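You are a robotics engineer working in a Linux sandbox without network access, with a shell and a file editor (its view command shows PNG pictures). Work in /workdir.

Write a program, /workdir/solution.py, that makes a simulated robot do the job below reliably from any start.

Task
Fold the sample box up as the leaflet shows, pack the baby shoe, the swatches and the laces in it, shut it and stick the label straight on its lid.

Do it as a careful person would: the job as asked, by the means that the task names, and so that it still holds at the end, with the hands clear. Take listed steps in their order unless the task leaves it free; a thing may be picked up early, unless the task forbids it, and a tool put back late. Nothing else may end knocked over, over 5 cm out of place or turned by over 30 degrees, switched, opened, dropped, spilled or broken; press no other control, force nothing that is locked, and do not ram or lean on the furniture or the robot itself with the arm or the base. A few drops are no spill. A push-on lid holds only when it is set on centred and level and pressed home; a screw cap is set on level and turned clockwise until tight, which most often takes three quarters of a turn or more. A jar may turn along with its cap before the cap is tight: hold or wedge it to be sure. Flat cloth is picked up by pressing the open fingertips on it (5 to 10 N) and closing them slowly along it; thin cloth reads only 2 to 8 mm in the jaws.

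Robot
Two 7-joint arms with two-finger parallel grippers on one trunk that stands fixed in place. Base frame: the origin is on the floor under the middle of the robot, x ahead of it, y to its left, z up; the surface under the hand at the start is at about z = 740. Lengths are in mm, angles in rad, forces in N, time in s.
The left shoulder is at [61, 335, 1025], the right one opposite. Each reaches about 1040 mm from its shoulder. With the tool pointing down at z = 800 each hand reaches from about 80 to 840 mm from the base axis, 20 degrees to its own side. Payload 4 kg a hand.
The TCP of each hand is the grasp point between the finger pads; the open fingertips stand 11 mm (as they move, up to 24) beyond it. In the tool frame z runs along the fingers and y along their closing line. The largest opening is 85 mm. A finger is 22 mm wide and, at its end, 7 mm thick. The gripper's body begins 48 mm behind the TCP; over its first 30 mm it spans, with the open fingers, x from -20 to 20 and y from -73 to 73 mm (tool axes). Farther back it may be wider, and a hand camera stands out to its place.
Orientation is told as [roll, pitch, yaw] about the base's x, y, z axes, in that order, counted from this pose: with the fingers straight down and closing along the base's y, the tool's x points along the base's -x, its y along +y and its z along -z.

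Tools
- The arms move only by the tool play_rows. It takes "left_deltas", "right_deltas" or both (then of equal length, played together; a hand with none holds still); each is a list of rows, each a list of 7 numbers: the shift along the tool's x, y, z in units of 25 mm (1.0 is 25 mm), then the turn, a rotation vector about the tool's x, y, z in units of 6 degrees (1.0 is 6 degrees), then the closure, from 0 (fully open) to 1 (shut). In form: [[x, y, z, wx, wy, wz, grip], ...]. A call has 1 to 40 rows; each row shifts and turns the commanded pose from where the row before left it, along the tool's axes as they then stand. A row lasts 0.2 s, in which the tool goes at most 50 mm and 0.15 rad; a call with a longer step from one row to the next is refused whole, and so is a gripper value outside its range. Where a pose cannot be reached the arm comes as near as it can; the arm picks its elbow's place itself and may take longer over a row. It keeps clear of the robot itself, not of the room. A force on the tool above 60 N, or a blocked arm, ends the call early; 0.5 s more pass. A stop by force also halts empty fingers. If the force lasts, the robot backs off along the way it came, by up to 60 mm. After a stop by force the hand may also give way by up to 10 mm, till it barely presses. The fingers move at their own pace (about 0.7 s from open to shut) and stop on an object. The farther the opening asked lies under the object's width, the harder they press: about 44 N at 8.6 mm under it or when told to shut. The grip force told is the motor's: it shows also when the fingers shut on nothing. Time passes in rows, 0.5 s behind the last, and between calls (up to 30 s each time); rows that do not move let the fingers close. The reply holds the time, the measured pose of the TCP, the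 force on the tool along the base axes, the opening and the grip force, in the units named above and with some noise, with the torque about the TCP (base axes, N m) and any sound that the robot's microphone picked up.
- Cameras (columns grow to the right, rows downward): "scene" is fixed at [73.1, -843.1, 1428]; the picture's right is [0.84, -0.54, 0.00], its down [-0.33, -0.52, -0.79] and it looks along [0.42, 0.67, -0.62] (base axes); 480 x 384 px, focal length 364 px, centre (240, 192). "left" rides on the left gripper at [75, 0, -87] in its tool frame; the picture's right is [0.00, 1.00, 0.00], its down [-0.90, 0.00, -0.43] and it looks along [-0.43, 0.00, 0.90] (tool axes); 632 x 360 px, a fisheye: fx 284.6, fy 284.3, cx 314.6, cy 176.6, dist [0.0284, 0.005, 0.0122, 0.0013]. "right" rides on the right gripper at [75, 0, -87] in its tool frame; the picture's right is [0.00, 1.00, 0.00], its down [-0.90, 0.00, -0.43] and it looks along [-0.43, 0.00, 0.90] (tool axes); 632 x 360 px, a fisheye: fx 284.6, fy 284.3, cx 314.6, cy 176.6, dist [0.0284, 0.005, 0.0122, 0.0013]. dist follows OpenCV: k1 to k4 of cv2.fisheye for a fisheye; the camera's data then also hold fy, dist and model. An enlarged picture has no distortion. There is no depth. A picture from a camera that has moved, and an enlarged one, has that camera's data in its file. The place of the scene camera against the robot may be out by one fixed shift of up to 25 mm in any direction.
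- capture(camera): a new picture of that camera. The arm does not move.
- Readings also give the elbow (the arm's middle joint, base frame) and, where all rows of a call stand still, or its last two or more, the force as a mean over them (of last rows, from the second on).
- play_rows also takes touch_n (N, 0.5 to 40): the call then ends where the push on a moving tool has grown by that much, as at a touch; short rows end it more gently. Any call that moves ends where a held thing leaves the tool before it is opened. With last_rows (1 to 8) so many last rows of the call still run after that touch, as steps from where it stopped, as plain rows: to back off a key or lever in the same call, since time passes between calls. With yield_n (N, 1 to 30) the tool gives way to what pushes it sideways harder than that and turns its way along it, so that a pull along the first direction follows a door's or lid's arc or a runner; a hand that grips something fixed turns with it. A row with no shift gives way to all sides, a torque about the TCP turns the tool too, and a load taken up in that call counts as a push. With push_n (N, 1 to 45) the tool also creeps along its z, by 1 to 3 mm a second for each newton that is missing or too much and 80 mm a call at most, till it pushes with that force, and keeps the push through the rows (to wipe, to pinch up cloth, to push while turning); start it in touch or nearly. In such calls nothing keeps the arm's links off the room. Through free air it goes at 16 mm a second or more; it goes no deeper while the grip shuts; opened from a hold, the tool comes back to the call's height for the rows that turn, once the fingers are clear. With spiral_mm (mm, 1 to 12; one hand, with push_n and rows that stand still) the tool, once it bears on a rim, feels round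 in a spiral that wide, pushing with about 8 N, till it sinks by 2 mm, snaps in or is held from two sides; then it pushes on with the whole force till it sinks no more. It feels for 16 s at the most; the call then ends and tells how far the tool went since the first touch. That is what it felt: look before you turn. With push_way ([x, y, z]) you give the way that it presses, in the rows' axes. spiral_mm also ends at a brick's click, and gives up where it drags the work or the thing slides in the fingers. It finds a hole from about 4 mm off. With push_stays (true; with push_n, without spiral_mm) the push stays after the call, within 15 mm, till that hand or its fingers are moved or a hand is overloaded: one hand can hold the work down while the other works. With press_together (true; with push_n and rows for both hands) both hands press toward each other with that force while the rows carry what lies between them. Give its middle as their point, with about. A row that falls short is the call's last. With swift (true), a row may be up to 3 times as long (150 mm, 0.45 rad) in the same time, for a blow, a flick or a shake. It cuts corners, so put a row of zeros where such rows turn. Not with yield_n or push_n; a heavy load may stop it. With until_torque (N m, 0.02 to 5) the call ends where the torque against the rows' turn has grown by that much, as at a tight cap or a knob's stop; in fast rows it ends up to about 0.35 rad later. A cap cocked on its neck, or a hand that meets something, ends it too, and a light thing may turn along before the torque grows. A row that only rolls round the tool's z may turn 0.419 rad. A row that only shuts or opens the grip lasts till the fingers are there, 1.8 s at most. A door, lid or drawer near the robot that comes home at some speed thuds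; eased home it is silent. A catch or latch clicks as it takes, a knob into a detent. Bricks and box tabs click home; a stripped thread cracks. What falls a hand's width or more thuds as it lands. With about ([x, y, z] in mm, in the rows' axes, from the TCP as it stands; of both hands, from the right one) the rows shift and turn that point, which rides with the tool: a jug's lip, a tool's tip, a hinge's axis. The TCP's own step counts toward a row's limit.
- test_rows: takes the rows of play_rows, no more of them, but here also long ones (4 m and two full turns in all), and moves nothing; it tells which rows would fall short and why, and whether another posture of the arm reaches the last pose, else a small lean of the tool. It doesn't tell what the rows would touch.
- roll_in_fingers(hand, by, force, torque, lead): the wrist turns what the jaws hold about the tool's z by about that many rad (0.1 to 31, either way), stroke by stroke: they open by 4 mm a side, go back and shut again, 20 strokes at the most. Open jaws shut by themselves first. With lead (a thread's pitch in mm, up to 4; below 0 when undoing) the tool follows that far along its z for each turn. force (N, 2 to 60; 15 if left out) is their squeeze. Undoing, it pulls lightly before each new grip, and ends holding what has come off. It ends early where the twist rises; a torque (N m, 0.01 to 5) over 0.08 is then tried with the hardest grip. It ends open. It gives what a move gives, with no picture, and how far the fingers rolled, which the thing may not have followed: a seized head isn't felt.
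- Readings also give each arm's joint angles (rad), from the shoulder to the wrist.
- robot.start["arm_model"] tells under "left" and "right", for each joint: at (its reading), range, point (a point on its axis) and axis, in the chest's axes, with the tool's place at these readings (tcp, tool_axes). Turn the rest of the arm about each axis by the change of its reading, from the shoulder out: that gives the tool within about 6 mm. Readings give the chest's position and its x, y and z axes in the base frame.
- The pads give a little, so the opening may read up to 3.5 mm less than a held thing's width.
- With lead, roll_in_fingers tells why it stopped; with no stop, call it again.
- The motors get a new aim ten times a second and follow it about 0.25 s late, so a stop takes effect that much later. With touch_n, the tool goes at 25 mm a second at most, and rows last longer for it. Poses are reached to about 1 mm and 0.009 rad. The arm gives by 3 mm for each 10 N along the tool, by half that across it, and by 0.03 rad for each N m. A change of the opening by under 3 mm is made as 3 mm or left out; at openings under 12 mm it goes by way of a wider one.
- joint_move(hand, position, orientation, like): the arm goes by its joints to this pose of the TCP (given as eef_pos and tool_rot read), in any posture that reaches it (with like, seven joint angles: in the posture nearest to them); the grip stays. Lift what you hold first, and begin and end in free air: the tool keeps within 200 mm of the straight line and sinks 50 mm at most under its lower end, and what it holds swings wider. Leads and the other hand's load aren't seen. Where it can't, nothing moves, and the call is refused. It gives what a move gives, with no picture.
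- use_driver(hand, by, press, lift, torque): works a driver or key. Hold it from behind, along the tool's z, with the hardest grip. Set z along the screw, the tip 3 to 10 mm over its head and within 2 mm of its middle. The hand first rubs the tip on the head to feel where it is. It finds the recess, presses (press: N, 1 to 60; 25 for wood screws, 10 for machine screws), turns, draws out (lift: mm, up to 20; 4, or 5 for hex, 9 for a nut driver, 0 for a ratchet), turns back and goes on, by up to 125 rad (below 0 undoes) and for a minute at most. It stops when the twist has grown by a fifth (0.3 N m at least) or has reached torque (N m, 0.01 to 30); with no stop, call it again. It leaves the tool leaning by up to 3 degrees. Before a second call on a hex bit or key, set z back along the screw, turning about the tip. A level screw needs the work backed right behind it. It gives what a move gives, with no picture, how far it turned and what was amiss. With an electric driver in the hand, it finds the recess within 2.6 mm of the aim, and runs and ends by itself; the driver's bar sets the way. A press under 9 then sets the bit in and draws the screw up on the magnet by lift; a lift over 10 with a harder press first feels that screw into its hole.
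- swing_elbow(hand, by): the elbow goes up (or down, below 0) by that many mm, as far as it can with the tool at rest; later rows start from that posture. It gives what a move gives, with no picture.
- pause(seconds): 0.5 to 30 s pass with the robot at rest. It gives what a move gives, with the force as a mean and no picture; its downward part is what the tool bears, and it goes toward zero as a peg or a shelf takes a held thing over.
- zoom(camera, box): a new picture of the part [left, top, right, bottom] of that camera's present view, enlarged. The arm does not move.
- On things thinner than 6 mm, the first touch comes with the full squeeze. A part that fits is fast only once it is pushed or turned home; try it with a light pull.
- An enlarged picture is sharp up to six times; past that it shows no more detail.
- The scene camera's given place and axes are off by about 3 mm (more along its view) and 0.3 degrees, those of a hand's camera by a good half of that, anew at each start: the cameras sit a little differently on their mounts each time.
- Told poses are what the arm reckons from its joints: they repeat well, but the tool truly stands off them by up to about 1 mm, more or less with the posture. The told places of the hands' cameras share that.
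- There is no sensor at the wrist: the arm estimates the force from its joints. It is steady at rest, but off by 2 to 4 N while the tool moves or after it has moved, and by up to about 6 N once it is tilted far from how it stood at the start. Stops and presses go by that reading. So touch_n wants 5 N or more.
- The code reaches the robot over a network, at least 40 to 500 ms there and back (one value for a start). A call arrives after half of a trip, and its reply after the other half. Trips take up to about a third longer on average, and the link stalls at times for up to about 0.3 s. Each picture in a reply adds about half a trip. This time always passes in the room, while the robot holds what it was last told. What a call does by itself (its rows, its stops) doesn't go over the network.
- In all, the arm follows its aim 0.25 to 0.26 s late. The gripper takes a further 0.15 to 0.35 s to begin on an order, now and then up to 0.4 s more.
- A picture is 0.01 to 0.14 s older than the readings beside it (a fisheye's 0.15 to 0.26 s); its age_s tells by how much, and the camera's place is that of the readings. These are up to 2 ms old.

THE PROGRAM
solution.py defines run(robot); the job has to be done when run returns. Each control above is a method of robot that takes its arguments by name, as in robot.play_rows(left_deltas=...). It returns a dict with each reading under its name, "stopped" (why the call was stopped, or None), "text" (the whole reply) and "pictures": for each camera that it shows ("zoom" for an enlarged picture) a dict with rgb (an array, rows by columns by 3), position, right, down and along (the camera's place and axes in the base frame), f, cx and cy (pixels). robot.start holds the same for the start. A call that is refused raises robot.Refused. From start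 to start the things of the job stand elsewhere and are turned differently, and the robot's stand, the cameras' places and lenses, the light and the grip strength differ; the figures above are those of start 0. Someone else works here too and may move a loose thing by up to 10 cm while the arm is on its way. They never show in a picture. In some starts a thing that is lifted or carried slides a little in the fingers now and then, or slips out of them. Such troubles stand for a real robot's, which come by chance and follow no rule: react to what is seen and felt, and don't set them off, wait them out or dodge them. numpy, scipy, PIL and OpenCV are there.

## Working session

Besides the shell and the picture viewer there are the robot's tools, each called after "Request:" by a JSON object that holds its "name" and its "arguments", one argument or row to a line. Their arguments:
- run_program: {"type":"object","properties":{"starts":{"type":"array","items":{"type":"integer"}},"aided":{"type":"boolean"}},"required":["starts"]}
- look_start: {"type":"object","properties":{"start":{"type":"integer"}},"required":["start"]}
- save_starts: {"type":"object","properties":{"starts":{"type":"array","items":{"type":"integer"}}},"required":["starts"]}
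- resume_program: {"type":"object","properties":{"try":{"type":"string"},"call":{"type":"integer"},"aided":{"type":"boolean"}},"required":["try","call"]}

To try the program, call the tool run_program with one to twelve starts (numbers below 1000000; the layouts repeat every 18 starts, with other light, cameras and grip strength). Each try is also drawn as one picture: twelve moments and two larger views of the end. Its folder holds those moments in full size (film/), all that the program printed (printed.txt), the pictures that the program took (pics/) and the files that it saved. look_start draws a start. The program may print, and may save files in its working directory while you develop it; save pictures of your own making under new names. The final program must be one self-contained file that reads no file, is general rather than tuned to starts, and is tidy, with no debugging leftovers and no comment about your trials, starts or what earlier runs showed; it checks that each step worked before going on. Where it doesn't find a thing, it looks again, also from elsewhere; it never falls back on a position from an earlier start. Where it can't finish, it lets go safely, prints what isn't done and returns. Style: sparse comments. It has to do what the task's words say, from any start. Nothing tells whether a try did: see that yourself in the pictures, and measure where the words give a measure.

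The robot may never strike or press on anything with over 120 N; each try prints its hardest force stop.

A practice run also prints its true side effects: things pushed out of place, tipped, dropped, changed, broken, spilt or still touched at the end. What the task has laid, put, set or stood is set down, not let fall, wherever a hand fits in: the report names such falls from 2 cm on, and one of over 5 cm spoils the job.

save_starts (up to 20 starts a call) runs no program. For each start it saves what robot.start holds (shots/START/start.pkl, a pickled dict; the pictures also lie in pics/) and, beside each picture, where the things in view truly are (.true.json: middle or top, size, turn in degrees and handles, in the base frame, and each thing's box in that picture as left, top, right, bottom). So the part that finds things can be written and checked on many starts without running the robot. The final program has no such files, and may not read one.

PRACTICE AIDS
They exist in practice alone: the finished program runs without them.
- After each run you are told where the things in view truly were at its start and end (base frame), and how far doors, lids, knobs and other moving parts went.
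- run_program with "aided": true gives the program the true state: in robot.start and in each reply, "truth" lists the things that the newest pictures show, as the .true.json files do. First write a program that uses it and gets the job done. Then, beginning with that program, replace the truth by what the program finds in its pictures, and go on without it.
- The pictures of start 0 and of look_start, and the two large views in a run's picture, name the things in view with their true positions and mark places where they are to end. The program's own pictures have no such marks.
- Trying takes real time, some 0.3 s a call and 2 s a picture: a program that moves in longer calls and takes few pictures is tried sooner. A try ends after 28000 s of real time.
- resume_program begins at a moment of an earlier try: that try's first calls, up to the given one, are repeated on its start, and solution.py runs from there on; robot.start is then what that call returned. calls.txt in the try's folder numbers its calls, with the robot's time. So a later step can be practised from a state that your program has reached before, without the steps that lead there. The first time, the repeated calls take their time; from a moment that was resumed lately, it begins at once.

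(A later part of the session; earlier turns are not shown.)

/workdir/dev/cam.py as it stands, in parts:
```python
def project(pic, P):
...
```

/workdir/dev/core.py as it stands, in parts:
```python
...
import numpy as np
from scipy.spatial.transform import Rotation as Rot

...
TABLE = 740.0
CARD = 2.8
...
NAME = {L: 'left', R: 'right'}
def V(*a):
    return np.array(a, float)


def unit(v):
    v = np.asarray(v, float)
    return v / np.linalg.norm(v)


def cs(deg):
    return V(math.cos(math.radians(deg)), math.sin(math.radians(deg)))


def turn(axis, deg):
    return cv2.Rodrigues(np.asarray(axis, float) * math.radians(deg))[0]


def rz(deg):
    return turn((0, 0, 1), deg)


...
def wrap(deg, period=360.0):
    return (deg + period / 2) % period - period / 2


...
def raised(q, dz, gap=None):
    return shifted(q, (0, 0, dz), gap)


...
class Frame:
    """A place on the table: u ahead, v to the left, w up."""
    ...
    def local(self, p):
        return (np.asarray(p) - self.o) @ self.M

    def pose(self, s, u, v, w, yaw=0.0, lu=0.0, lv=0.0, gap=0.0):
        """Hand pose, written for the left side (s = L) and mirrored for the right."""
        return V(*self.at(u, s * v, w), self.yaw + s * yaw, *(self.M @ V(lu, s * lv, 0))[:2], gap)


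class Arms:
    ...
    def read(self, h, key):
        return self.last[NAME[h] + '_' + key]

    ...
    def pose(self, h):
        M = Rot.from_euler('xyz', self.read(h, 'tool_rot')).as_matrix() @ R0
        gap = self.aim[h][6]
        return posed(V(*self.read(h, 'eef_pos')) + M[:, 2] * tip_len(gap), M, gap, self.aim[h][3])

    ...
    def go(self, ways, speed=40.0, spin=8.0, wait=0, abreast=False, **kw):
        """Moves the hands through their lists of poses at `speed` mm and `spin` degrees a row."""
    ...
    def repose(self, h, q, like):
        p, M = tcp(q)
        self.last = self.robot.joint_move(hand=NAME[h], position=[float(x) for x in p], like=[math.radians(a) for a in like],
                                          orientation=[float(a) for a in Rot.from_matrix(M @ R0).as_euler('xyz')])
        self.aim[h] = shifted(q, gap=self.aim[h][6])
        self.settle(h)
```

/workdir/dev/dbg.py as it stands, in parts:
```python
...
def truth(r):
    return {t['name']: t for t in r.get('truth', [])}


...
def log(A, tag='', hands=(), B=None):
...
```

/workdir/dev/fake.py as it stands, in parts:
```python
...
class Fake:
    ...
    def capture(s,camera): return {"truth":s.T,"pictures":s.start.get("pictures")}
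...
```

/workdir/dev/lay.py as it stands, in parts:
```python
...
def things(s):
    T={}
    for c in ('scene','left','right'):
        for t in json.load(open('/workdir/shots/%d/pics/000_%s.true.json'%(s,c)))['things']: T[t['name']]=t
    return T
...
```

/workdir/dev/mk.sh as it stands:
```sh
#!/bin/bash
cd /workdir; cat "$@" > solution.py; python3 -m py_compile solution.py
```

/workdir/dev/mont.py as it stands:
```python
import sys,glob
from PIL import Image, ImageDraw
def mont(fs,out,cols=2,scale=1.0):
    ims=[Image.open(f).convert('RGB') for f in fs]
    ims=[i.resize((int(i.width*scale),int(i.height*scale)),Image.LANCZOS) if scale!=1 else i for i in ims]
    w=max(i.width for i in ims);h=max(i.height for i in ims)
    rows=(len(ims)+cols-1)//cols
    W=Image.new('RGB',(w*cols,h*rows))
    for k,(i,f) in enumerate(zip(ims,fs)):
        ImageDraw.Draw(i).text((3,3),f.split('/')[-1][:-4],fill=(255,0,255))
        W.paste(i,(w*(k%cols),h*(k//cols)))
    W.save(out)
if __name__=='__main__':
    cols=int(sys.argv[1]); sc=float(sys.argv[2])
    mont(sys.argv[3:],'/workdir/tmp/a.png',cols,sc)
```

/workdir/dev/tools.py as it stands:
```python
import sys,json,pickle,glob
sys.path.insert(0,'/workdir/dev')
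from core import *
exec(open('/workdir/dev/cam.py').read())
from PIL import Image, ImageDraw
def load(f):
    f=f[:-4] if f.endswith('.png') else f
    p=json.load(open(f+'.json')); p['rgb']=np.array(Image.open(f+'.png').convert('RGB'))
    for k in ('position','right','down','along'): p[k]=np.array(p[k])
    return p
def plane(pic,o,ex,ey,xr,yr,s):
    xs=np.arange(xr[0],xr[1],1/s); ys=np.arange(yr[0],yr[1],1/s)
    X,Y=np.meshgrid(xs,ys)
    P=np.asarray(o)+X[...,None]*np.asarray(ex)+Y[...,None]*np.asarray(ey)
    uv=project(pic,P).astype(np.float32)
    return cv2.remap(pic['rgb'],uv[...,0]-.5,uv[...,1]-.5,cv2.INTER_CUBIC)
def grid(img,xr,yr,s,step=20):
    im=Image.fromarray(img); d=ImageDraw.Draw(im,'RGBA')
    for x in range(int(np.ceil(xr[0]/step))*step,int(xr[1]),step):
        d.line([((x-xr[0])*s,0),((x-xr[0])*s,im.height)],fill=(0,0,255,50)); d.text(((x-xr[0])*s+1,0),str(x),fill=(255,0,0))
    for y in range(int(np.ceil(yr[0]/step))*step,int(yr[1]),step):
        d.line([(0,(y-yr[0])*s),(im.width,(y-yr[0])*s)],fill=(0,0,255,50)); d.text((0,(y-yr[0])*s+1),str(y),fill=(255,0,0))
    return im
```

View /workdir/tmp/a.png

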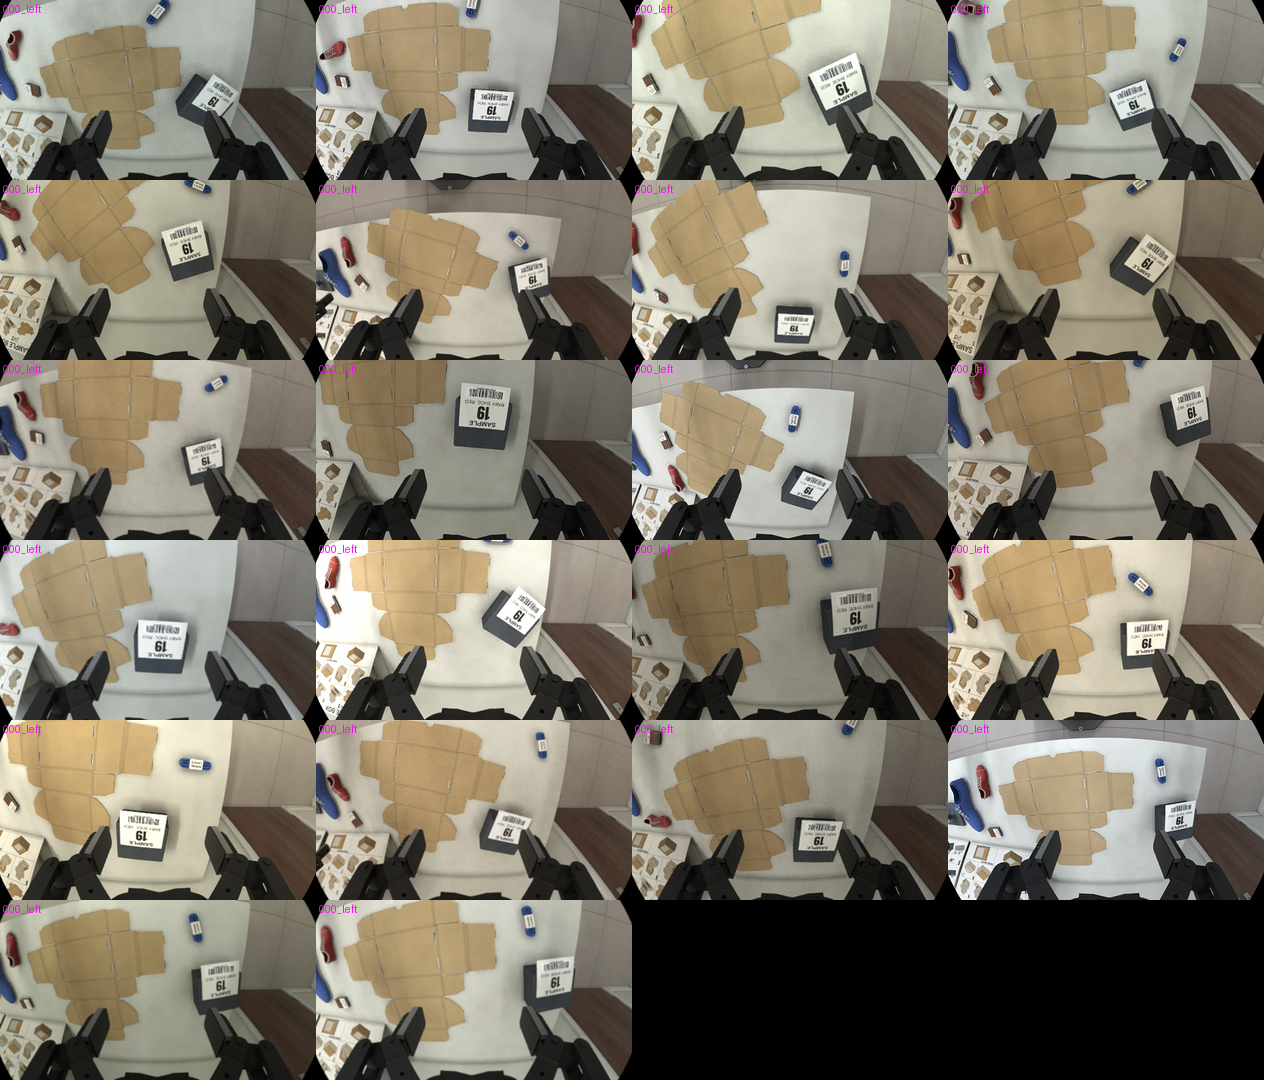

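```bash
cd /workdir; ls runs/027_start12/pics/*.png | tr '\n' ' '; python3 dev/mont.py 4 0.5 $(ls runs/027_start12/pics/*zoom.png | head -8)
```

```text
runs/027_start12/pics/000_left.png runs/027_start12/pics/000_right.png runs/027_start12/pics/000_scene.png runs/027_start12/pics/001_left.png runs/027_start12/pics/002_right.png runs/027_start12/pics/003_scene.png runs/027_start12/pics/007_left.png runs/027_start12/pics/008_zoom.png runs/027_start12/pics/009_right.png runs/027_start12/pics/010_zoom.png runs/027_start12/pics/014_left.png runs/027_start12/pics/015_zoom.png runs/027_start12/pics/016_right.png runs/027_start12/pics/017_zoom.png runs/027_start12/pics/022_left.png runs/027_start12/pics/023_zoom.png 
```

View /workdir/tmp/a.png

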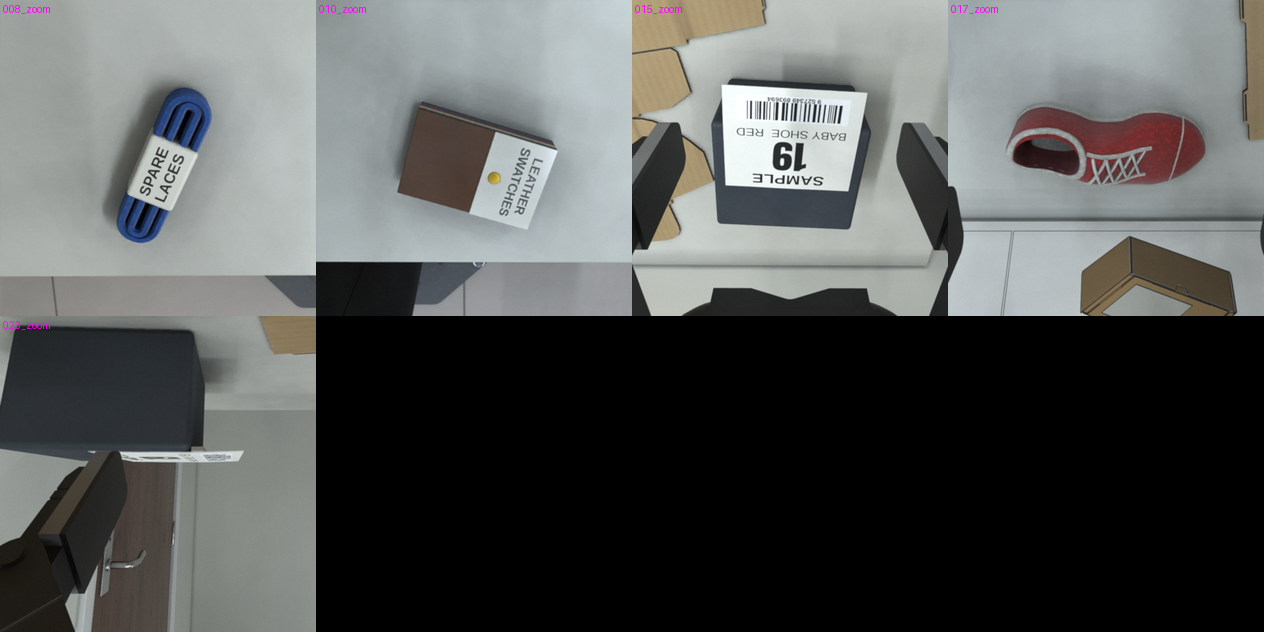

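```bash
cd /workdir; cat > dev/v1.py <<'EOF'
from lay import *
def tones(pic):
    rgb = cv2.GaussianBlur(pic['rgb'].astype(np.float32), (0,0), 0.6) + 4
    hi, lo = rgb.max(2), rgb.min(2)
    grey = (hi - lo < 0.25*hi) & (hi > np.percentile(hi, 45))
    r,g,b = (rgb / np.median(rgb[grey], 0)).transpose(2,0,1)
    return np.dstack([np.log(r/b),np.log(r/g),g])
S=list(range(18))+[30,32,50,68]
acc=0;n=0;st={}
for s in S:
    T=things(s)
    for cam in ('left','right'):
        pic=load('/workdir/shots/%d/pics/000_%s'%(s,cam)); f=tones(pic)
        vis={t['name'] for t in json.load(open('/workdir/shots/%d/pics/000_%s.true.json'%(s,cam)))['things']}
        def at(P):
            x,y=project(pic,P)
            return f[int(y),int(x)] if 0<x<632 and 0<y<360 else None
        B=Frame(*T['sample box']['centre'][:2],wrap(T['sample box']['yaw']+90))
        def add(k,v):
            if v is not None: st.setdefault(k,[]).append(v)
        add('card',at(B.at(0,0,3)));add('table',at(B.at(-110,200,0)));add('table',at(B.at(-110,-200,0)))
        for nm,loc in (('swatches',[(0,15,17),(0,-15,17)]),('laces',[(27,0,12),(0,0,18)]),('baby shoe',[(0,40,18)]),('label',[(0,0,75),(0,70,75)]),('football boot',[(0,60,25)])):
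            if nm in vis:
                F=Frame(*T[nm]['centre'][:2],T[nm]['yaw'])
                for p in loc: add(nm+str(p),at(F.at(*p)))
        add('floor',at(V(150,250,740)))
        pic['rgb']=f.astype(np.float32)
        o=plane(pic,B.at(0,0,1.4),B.M[:,1],B.M[:,0],(-260,260),(-150,340),2)
        ok=(o[...,2]>0.35)
        acc=acc+np.clip(o[...,0]/0.55,0,1)*ok; n=n+ok
for k,v in st.items():
    v=np.array(v); print(k,len(v),np.percentile(v,[0,10,50,90,100],axis=0).T.round(2).tolist())
a=acc/np.maximum(n,1); a=(a[:,1:]+a[:,:0:-1])/2
np.save('/workdir/tmp/blank.npy',a)
m=(a>0.5).astype(np.uint8); c=max(cv2.findContours(m,cv2.RETR_EXTERNAL,cv2.CHAIN_APPROX_NONE)[0],key=len)
p=cv2.approxPolyDP(c,1.8,True)[:,0]; q=np.c_[p[:,1]/2-150,(p[:,0]+1)/2-260]
print([tuple(x) for x in q[q[:,1]>=-20].tolist()])
cv2.imwrite('/workdir/tmp/a.png',(a[:,480:]*255).astype(np.uint8).T)
EOF
cd dev && python3 v1.py
```

```text
card 44 [[0.36, 0.38, 0.4, 0.42, 0.44], [0.11, 0.14, 0.14, 0.15, 0.16], [0.67, 0.71, 0.79, 0.86, 0.9]]
table 61 [[-0.97, -0.02, -0.01, 0.01, 0.05], [-0.39, -0.01, -0.0, 0.01, 0.04], [0.02, 0.75, 1.02, 1.12, 1.2]]
swatches(0, 15, 17) 41 [[-0.08, -0.03, 0.01, 0.09, 0.17], [-0.01, -0.01, 0.01, 0.04, 0.07], [0.2, 0.93, 1.1, 1.19, 1.32]]
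swatches(0, -15, 17) 42 [[0.01, 0.4, 0.46, 0.5, 0.58], [-0.01, 0.25, 0.28, 0.3, 0.35], [0.02, 0.37, 0.41, 0.46, 0.58]]
laces(27, 0, 12) 30 [[-1.49, -1.06, -0.89, -0.77, -0.4], [-0.79, -0.47, -0.35, -0.3, -0.12], [0.16, 0.25, 0.32, 0.4, 0.47]]
laces(0, 0, 18) 33 [[-0.12, -0.02, 0.01, 0.02, 0.06], [-0.07, -0.01, 0.0, 0.01, 0.01], [0.02, 0.81, 0.96, 1.13, 1.18]]
baby shoe(0, 40, 18) 37 [[0.27, 0.32, 0.55, 0.88, 0.95], [0.28, 0.33, 0.56, 0.86, 0.9], [0.26, 0.29, 0.44, 0.66, 0.75]]
label(0, 0, 75) 32 [[-0.08, -0.05, -0.03, -0.0, 0.03], [-0.03, -0.02, -0.01, 0.0, 0.01], [0.39, 0.45, 0.8, 1.14, 1.22]]
label(0, 70, 75) 38 [[-0.23, -0.22, -0.2, -0.17, 0.03], [-0.12, -0.1, -0.08, -0.07, 0.01], [0.29, 0.3, 0.34, 0.38, 0.52]]
football boot(0, 60, 25) 9 [[-0.88, -0.86, -0.66, -0.33, -0.08], [-0.31, -0.3, -0.2, -0.07, -0.02], [0.2, 0.24, 0.32, 0.36, 0.37]]
[(315.0, 35.0), (314.0, 57.0), (312.5, 62.5), (308.0, 69.0), (299.0, 73.5), (292.0, 74.5), (260.5, 74.0), (247.5, 82.5), (243.5, 89.5), (228.0, 134.5), (223.0, 138.5), (189.0, 138.5), (182.5, 136.0), (162.5, 122.5), (148.5, 109.5), (142.0, 100.5), (136.0, 86.0), (132.0, 84.5), (126.5, 93.5), (125.5, 116.0), (123.5, 126.5), (115.0, 142.5), (111.0, 147.0), (73.5, 147.5), (67.0, 144.0), (64.0, 145.5), (62.0, 158.5), (58.5, 164.5), (55.5, 226.5), (53.5, 231.0), (41.5, 234.0), (32.5, 234.5), (16.0, 231.5), (-15.5, 231.5), (-31.0, 234.5), (-42.0, 234.0), (-54.0, 231.0), (-56.5, 225.0), (-59.0, 165.5), (-63.0, 158.0), (-65.0, 144.0), (-68.0, 143.0), (-70.5, 145.5), (-76.0, 147.5), (-111.5, 147.0), (-115.5, 142.5), (-125.5, 123.5), (-127.0, 96.5), (-130.0, 85.5), (-130.0, 25.0), (-129.0, 13.5), (-122.0, 7.5), (-119.5, 2.5), (-121.0, -6.0), (-129.0, -13.5)]
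```

View /workdir/tmp/a.png

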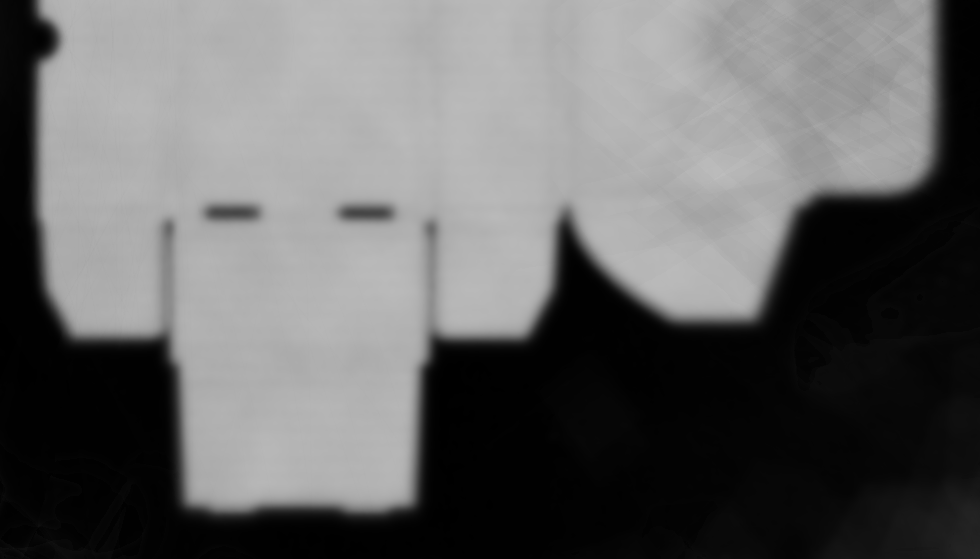

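```bash
cd /workdir; cat > dev/eye.py <<'EOF'


def ramp(x, a, b):
    return np.clip((x - a) / (b - a), 0, 1).astype(np.float32)


class View:
    """A hand camera's picture, balanced against the grey of the room, with a soft mask for each colour."""

    def __init__(self, pic, mount=np.zeros(6)):
        self.told = {k: np.array(v) if isinstance(v, list) else v for k, v in pic.items() if k != 'rgb'}
        self.remount(mount)
        rgb = cv2.GaussianBlur(np.asarray(pic['rgb'], np.float32), (0, 0), 0.6) + 4
        hi, lo = rgb.max(2), rgb.min(2)
        grey = (hi - lo < 0.22 * hi) & (hi > np.percentile(hi, 45))
        r, g, b = (rgb / (np.median(rgb[grey], 0) if grey.sum() > 500 else hi.mean())).transpose(2, 0, 1)
        warm, rosy = np.log(r / b), np.log(r / g)
        self.warm, self.light = warm.astype(np.float32), g.astype(np.float32)
        lit = ramp(g, 0.1, 0.16)
        self.mask = {
            'card': ramp(warm, 0.08, 0.32) * ramp(rosy - 0.55 * warm, 0.04, 0) * ramp(g, 0.15, 0.25),
            'pale': ramp(abs(warm), 0.32, 0.08) * ramp(g, 0.42, 0.58),
            'red': ramp(rosy, 0.2, 0.4) * ramp(rosy - 0.78 * warm, -0.02, 0.04) * lit,
            'blue': ramp(-warm, 0.3, 0.6) * lit,
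            'brown': ramp(warm, 0.12, 0.34) * ramp(rosy - 0.42 * warm, -0.02, 0.03) * ramp(rosy - 0.85 * warm, 0.03, -0.03) * ramp(g, 0.8, 0.6) * lit,
            'dark': ramp(g, 0.62, 0.45) * ramp(abs(warm + 0.15), 0.35, 0.25),
        }

    def remount(self, mount):
        """Corrects the camera's place by a shift (mm) and a turn (degrees) in its own axes."""
        axes = np.column_stack([self.told[k] for k in ('right', 'down', 'along')])
        self.at, self.axes = self.told['position'] + axes @ mount[:3], axes @ turn(mount[3:], 1)

    def pixel(self, P):
        c, (x, y, z) = self.told, np.moveaxis((np.asarray(P, float) - self.at) @ self.axes, -1, 0)
        r = np.maximum(np.hypot(x, y), 1e-9)
        t = np.minimum(np.arctan2(r, z), 1.5)
        s = t * np.polyval([*c['dist'][::-1], 1], t * t) / r
        return np.stack([c['cx'] + c['f'] * x * s, c['cy'] + c['fy'] * y * s], -1)

    @staticmethod
    def sample(image, uv):
        uv = (uv - PIXEL_MIDDLE).astype(np.float32)
        return cv2.remap(image, uv[..., 0], uv[..., 1], cv2.INTER_LINEAR)

    def plan(self, name, F, w, half, cell):
        """The mask as it lies on the level w above the table, in a square round the frame F."""
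        g = np.arange(-round(half / cell), round(half / cell) + 1) * cell
        return self.sample(self.mask[name], self.pixel(F.o + np.dstack(np.broadcast_arrays(g[:, None], g, w)) @ F.M.T))


PIXEL_MIDDLE = 0.5


def rect(u0, u1, v0, v1):
    return V((u0, v0), (u1, v0), (u1, v1), (u0, v1))


def mirrored(half):
    return V(*[(u, -v) for u, v in half], *half[::-1])


def stencil(polygon, rim, yaw, cell, n):
    """Weights that average over a polygon, or over a rim that wide round it."""
    fine = np.zeros((4 * n, 4 * n), np.uint8)
    points = (polygon @ rz(yaw)[:2, :2].T)[:, ::-1] * 4 / cell + 2 * n - 0.5
    cv2.fillPoly(fine, [np.round(points * 16).astype(np.int32)], 255, shift=4)
    if rim:
        fine = 255 * ((cv2.distanceTransform(255 - fine, cv2.DIST_L2, 3) < 4 * rim / cell) & (fine == 0)).astype(np.uint8)
    k = cv2.resize(fine, (n, n), interpolation=cv2.INTER_AREA).astype(np.float32)
    return k / k.sum()


def search(views, look, F, reach, yaws, cell, allowed=None):
    """The frame within `reach` of F at which the patches of `look` fit the views best, and its score (1 at most)."""
    w, patches = look
    n = 2 * math.ceil(max(np.linalg.norm(p, axis=1).max() + rim for _, p, rim, _ in patches) / cell) + 1
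    m = round(reach / cell)
    plans = {name: np.max([v.plan(name, F, w, (m + n // 2) * cell, cell) for v in views], 0) for name in {p[0] for p in patches}}
    g = np.arange(-m, m + 1) * cell
    places = F.o[:2] + np.dstack(np.broadcast_arrays(g[:, None], g)) @ F.M[:2, :2].T
    barred = 0 if allowed is None else 9.0 * ~allowed(places)
    best = (-9, F)
    for yaw in yaws:
        score = -barred
        for name, plan in plans.items():
            k = sum(weight * stencil(p, rim, yaw, cell, n) for colour, p, rim, weight in patches if colour == name)
            score = score + cv2.matchTemplate(plan, k, cv2.TM_CCORR)
        i = np.unravel_index(score.argmax(), score.shape)
        if score[i] > best[0]:
            best = (float(score[i]), Frame(*places[i], F.yaw + yaw))
    return best


def edge_marks(view, F, outline, low, high, inner, outer, reach, keep=None):
    """Where the silhouette of an upright prism shows: points of the model, their normals and places in the picture."""
    P, T = [], []
    eye = F.local(view.at)[:2]
    for a, b in zip(outline, np.roll(outline, -1, 0)):
        t, length = unit(b - a), np.linalg.norm(b - a)
        w = low if (eye - a) @ V(t[1], -t[0]) > 0 else high
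        for d in np.arange(4, length - 3, 4.0):
            if keep is None or keep(*(a + t * d)):
                P.append(V(*(a + t * d), w))
                T.append(V(*t, 0))
    P, T = np.array(P), np.array(T)
    world = F.o + P @ F.M.T
    uv = view.pixel(world)
    along = view.pixel(world + T @ F.M.T) - uv
    out = view.pixel(world + np.cross(T, (0, 0, 1)) @ F.M.T) - uv
    normal = along[:, ::-1] * (1, -1) / np.maximum(np.linalg.norm(along, axis=1), 1e-9)[:, None]
    scale = (normal * out).sum(1)
    normal *= np.sign(scale)[:, None]
    steps = np.arange(-30, 30.1, 0.5)
    line = uv[:, None] + normal[:, None] * steps[:, None]
    inside, outside = (view.sample(view.mask[name], line) for name in (inner, outer))
    k = np.r_[np.ones(6), np.zeros(9)][None].astype(np.float32) / 6
    fit = np.minimum(cv2.filter2D(inside, -1, k), cv2.filter2D(outside, -1, k[:, ::-1]))
    drop = cv2.filter2D(inside - outside, -1, V([1, 1, 1, 0, -1, -1, -1]) / 6)
    worth = (fit > 0.7) * drop * (abs(steps) < np.clip(reach * abs(scale), 2, 24)[:, None])
    i = np.clip(worth.argmax(1), 6, len(steps) - 7)
    good = (worth.max(1) > 0.2) & (abs(scale) > 0.25)
    rows, near = np.arange(len(i))[:, None], i[:, None] + np.arange(-5, 6)
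    signal = view.sample(view.warm if 'card' in (inner, outer) else view.light, line)[rows, near]
    slope = np.maximum(np.gradient(signal, axis=1) * np.sign(signal[:, -1:] - signal[:, :1]), 0) ** 2 + 1e-9
    shift = (slope * steps[near]).sum(1) / slope.sum(1)
    return P[good], normal[good], (uv + normal * shift[:, None])[good]


def misfit(view, F, marks):
    P, normal, uv = marks
    return ((view.pixel(F.o + P @ F.M.T) - uv) * normal).sum(1)


def moved(F, d):
    return Frame(*F.at(d[0], d[1], 0)[:2], F.yaw + d[2])


def fit_outline(views, F, shape, reach=10.0):
    """The frame near F whose outline lies on the edges seen, and how unsure it is (mm, mm, degrees)."""
    for r in (reach, max(reach / 3, 3), 2):
        marks = [edge_marks(v, F, *shape[:5], r, *shape[5:]) for v in views]
        errors = lambda d: np.concatenate([misfit(v, moved(F, d), m) for v, m in zip(views, marks)] + [d * (0.02, 0.02, 0.04)])
        fit = least_squares(errors, np.zeros(3), loss='cauchy', f_scale=max(0.6, r / 5))
        F = moved(F, fit.x)
    return F, 2 * np.sqrt(np.diag(np.linalg.inv(fit.jac.T @ fit.jac + 1e-6 * np.eye(3))))


BLANK = mirrored([(-131.5, 12), (-131, 86), (-127.5, 97), (-126.5, 124), (-113, 148.5), (-72, 148.5), (-65, 147), (-64, 160), (-59.5, 164),
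                  (-57, 232), (-48, 235), (-26, 235), (-20, 232.8), (20, 232.8), (26, 235), (48, 235), (57, 232), (59.5, 164), (64, 160), (65, 147),
                  (72, 148.5), (113, 148.5), (126.5, 124), (128, 94), (134, 86), (142, 103), (162, 124), (186, 140), (228, 140), (247, 85),
                  (258, 76), (298, 76), (311, 69), (316.5, 56)])
EOF
sed -i 's/^from scipy.spatial/from scipy.optimize import least_squares\nfrom scipy.spatial/' dev/core.py
cat > dev/v2.py <<'EOF'
from lay import *
exec(open('/workdir/dev/eye.py').read())
import time
S=list(range(18))+[30,32,50,68]
res={}
E=[]
for s in S:
    T=things(s); B=Frame(*T['sample box']['centre'][:2],wrap(T['sample box']['yaw']+90))
    vs=[View(load('/workdir/shots/%d/pics/000_%s'%(s,c))) for c in ('left','right')]
    t=time.time()
    sc,F=search(vs,(2,[('card',BLANK,0,1),('card',BLANK,25,-1)]),Frame(450,0,0),250,range(-60,61,3),5)
    t1=time.time()-t
    out='%2d %.2f %.1fs'%(s,sc,t1)
    for v in ([vs[0]],[vs[1]],vs):
        G,u=fit_outline(v,F,(BLANK,0,CARD,'card','pale'),14)
        e=[*B.local(G.o)[:2],G.yaw-B.yaw]; out+='  %5.1f %5.1f %5.1f (%.1f)'%(*e,u.max())
        if len(v)==1:
            m=edge_marks(v[0],G,BLANK,0,CARD,'card','pale',4); r=misfit(v[0],G,m)
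            d=np.linalg.norm(G.o+m[0]@G.M.T-v[0].at,axis=1)/285
            for p,x in zip(m[0],r*d): res.setdefault((round(p[0]),round(abs(p[1]))),[]).append(-x)
        else: E.append(e)
    print(out,'%.1f'%(time.time()-t-t1))
print(np.mean(E,0),np.std(E,0))
k=sorted(res,key=lambda p:math.atan2(p[1],p[0]-60))
print(' '.join('%d,%d:%.1f'%(*p,np.median(res[p])) for p in k[::3]))
EOF
cd dev && python3 v2.py
```

```text
 0 0.91 0.2s    1.3   1.6   0.5 (0.5)   -0.1  -0.6   0.4 (0.7)    0.7   0.9   0.5 (0.5) 0.1
 1 0.86 0.2s   -1.9  -0.0   0.1 (0.5)   -5.8  -2.1   0.0 (0.5)   -2.6  -1.7   0.2 (0.5) 0.1
 2 0.88 0.2s   -0.2   4.0  -0.2 (0.8)   -3.4  -5.5   0.1 (0.4)   -3.2  -5.4   0.2 (0.4) 0.1
 3 0.84 0.2s    0.4  -0.6  -0.5 (0.8)    2.7  -0.0  -0.4 (0.8)    1.3  -0.9  -0.2 (0.5) 0.1
 4 0.79 0.2s   -0.2   1.4  -0.4 (0.6)   -2.0  -1.0  -0.2 (0.6)   -0.8   1.0  -0.3 (0.6) 0.1
 5 0.87 0.2s    0.0  -1.1  -0.3 (0.5)    0.6  -1.4  -0.3 (0.5)    0.3  -1.3  -0.3 (0.3) 0.1
 6 0.88 0.2s   -1.9   0.3   0.2 (0.5)   -4.9  -2.3   0.6 (0.5)   -2.6  -0.1   0.2 (0.4) 0.1
 7 0.70 0.2s    2.5   2.5  -0.1 (0.6)   -1.6  -0.5  -0.2 (0.6)    1.4   0.0   0.4 (0.8) 0.1
 8 0.86 0.2s    0.5   1.1  -0.0 (0.5)   -3.7   0.2  -0.0 (0.8)    0.1   1.1  -0.1 (0.4) 0.1
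 9 0.90 0.2s    1.6   2.1   0.2 (0.5)   -0.7  -4.1   0.5 (0.5)    0.8   0.8   0.3 (0.8) 0.1
10 0.86 0.2s   -0.0   0.6   0.3 (0.5)    0.3  -0.2   0.9 (0.5)   -0.1   0.6   0.4 (0.5) 0.1
11 0.87 0.2s    1.6  -2.4  -0.2 (0.7)    1.8   1.6  -0.2 (0.4)    1.7   1.0  -0.2 (0.5) 0.1
12 0.87 0.2s    1.4  -0.1   0.2 (0.5)   -0.3   1.1   0.2 (0.4)    0.1   0.6   0.3 (0.4) 0.1
13 0.85 0.2s   -2.0  -0.4  -0.4 (0.5)   -1.1  -3.1  -0.3 (0.6)   -1.5  -1.5  -0.4 (0.6) 0.1
14 0.86 0.2s    0.2   1.6   0.6 (0.5)    4.2  -1.0   0.8 (0.5)    2.8   0.7   0.5 (0.5) 0.1
15 0.88 0.2s    1.4   2.0   0.1 (0.5)   -3.6  -0.6  -0.0 (0.5)    1.0   1.5   0.3 (0.4) 0.1
16 0.85 0.2s   -1.5   1.0  -0.5 (0.5)   -0.4  -1.5  -0.2 (0.5)   -1.0  -0.4  -0.3 (0.6) 0.1
17 0.91 0.2s   -0.2  -0.5   0.2 (0.4)   -1.7  -2.4   0.4 (0.9)   -0.7  -0.8   0.3 (0.4) 0.1
30 0.90 0.2s    0.7   1.5   0.2 (0.4)    0.9  -1.8   0.2 (0.5)    0.9  -0.6   0.2 (0.6) 0.1
32 0.88 0.2s    1.8   1.5   0.2 (0.4)   -2.9  -2.5   0.5 (0.4)    1.2   1.2   0.2 (0.5) 0.1
50 0.90 0.2s    0.6  -0.5   0.4 (0.4)   -1.4  -0.4   0.5 (0.4)   -0.4  -0.4   0.5 (0.3) 0.1
68 0.90 0.2s   -4.1  -0.3   0.6 (0.4)   -1.9  -2.3   0.4 (0.4)   -3.1  -1.6   0.5 (0.5) 0.1
[-0.17320872 -0.24483775  0.13836031] [1.60371152 1.49537196 0.2994949 ]
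316,0:-0.0 316,12:-0.1 316,24:0.2 316,36:0.1 316,48:0.0 314,62:0.6 307,71:0.5 302,74:0.7 286,76:0.2 274,76:0.2 262,76:0.3 252,81:0.6 245,91:0.0 243,96:0.0 241,102:0.1 239,108:-0.1 237,114:-0.1 235,119:-0.1 233,125:-0.0 231,130:-0.2 229,136:-0.3 220,140:-0.3 214,140:-0.4 208,140:-0.3 202,140:-0.3 196,140:-0.3 190,140:-0.3 179,135:-0.3 175,133:-0.2 169,128:-0.2 137,92:-0.1 137,93:-0.2 156,117:0.4 139,97:0.0 132,89:-1.6 148,109:0.7 148,110:0.6 128,98:0.2 127,104:0.2 127,110:0.0 127,116:0.1 125,127:-0.1 121,134:0.0 117,141:0.2 109,148:0.0 104,148:0.1 97,148:-0.0 92,148:0.1 85,148:0.1 80,148:0.0 69,148:-1.3 65,152:-0.1 59,188:0.8 59,176:0.8 58,216:0.5 58,204:0.7 58,192:0.7 57,220:0.5 44,235:-0.4 38,235:0.4 32,235:0.3 12,233:-0.2 0,233:-0.1 -12,233:-0.2 -32,235:0.4 -38,235:0.5 -44,235:-0.4 -57,228:0.4 -58,216:0.5 -58,204:0.6 -58,192:0.7 -59,180:0.9 -59,168:1.0 -65,152:-0.1 -69,148:-0.8 -80,148:0.2 -85,148:0.1 -92,148:0.3 -97,148:0.1 -104,148:0.2 -109,148:0.2 -117,141:0.4 -121,134:0.5 -125,127:0.4 -127,117:0.4 -127,112:0.7 -127,105:0.8 -127,100:1.1 -130,90:0.0 -131,80:-0.3 -131,74:-0.2 -131,68:-0.1 -131,62:-0.1 -131,56:-0.2 -131,50:-0.1 -131,44:-0.2 -131,38:-0.3 -131,32:-0.4 -131,26:-0.4 -131,20:-0.6 -132,8:-4.5
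```

```bash
cd /workdir; cat > dev/e17.py <<'EOF'


def run(robot):
    A = Arms(robot)
    T = {}
    def snap():
        for c in ('left', 'right'):
            T.update(truth(robot.capture(camera=c)))
    A.go({h: [V(500, h * 310, 1060, h * 270, 0, 0, 85)] for h in NAME}, speed=45, spin=8.4, wait=1)
    snap()
    B = Frame(*T['sample box']['centre'][:2], wrap(T['sample box']['yaw'] + 90))
    A.go({L: [B.pose(L, 50, 110, 230, 180, gap=85)], R: [B.pose(R, -20, 150, 230, 90, gap=85)]}, speed=45, spin=8.4, wait=1)
    snap()

    def over(h, t, along, middle, w=140):
        yaw = h * middle + wrap(along - h * middle, 180)
        return V(*(V(*t['centre'][:2]) + 45 * cs(yaw)), TABLE + w, yaw, 0, 0, 85)
    for r, l in ((over(R, T['baby shoe'], T['baby shoe']['yaw'] + 90, 180), over(L, T['laces'], T['laces']['yaw'] - 90, 70)),
                 (over(R, T['swatches'], T['swatches']['yaw'], 70), over(L, T['label'], T['label']['yaw'] + 90, 0, 190))):
        A.go({R: [raised(r, 40), r], L: [raised(l, 40), l]}, speed=45, spin=8.4, wait=1)
        snap()
    import json
    json.dump(T, open('truth.json', 'w'))
EOF
dev/mk.sh dev/core.py dev/cam.py dev/dbg.py dev/e17.py
```

```text
(no output)
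```

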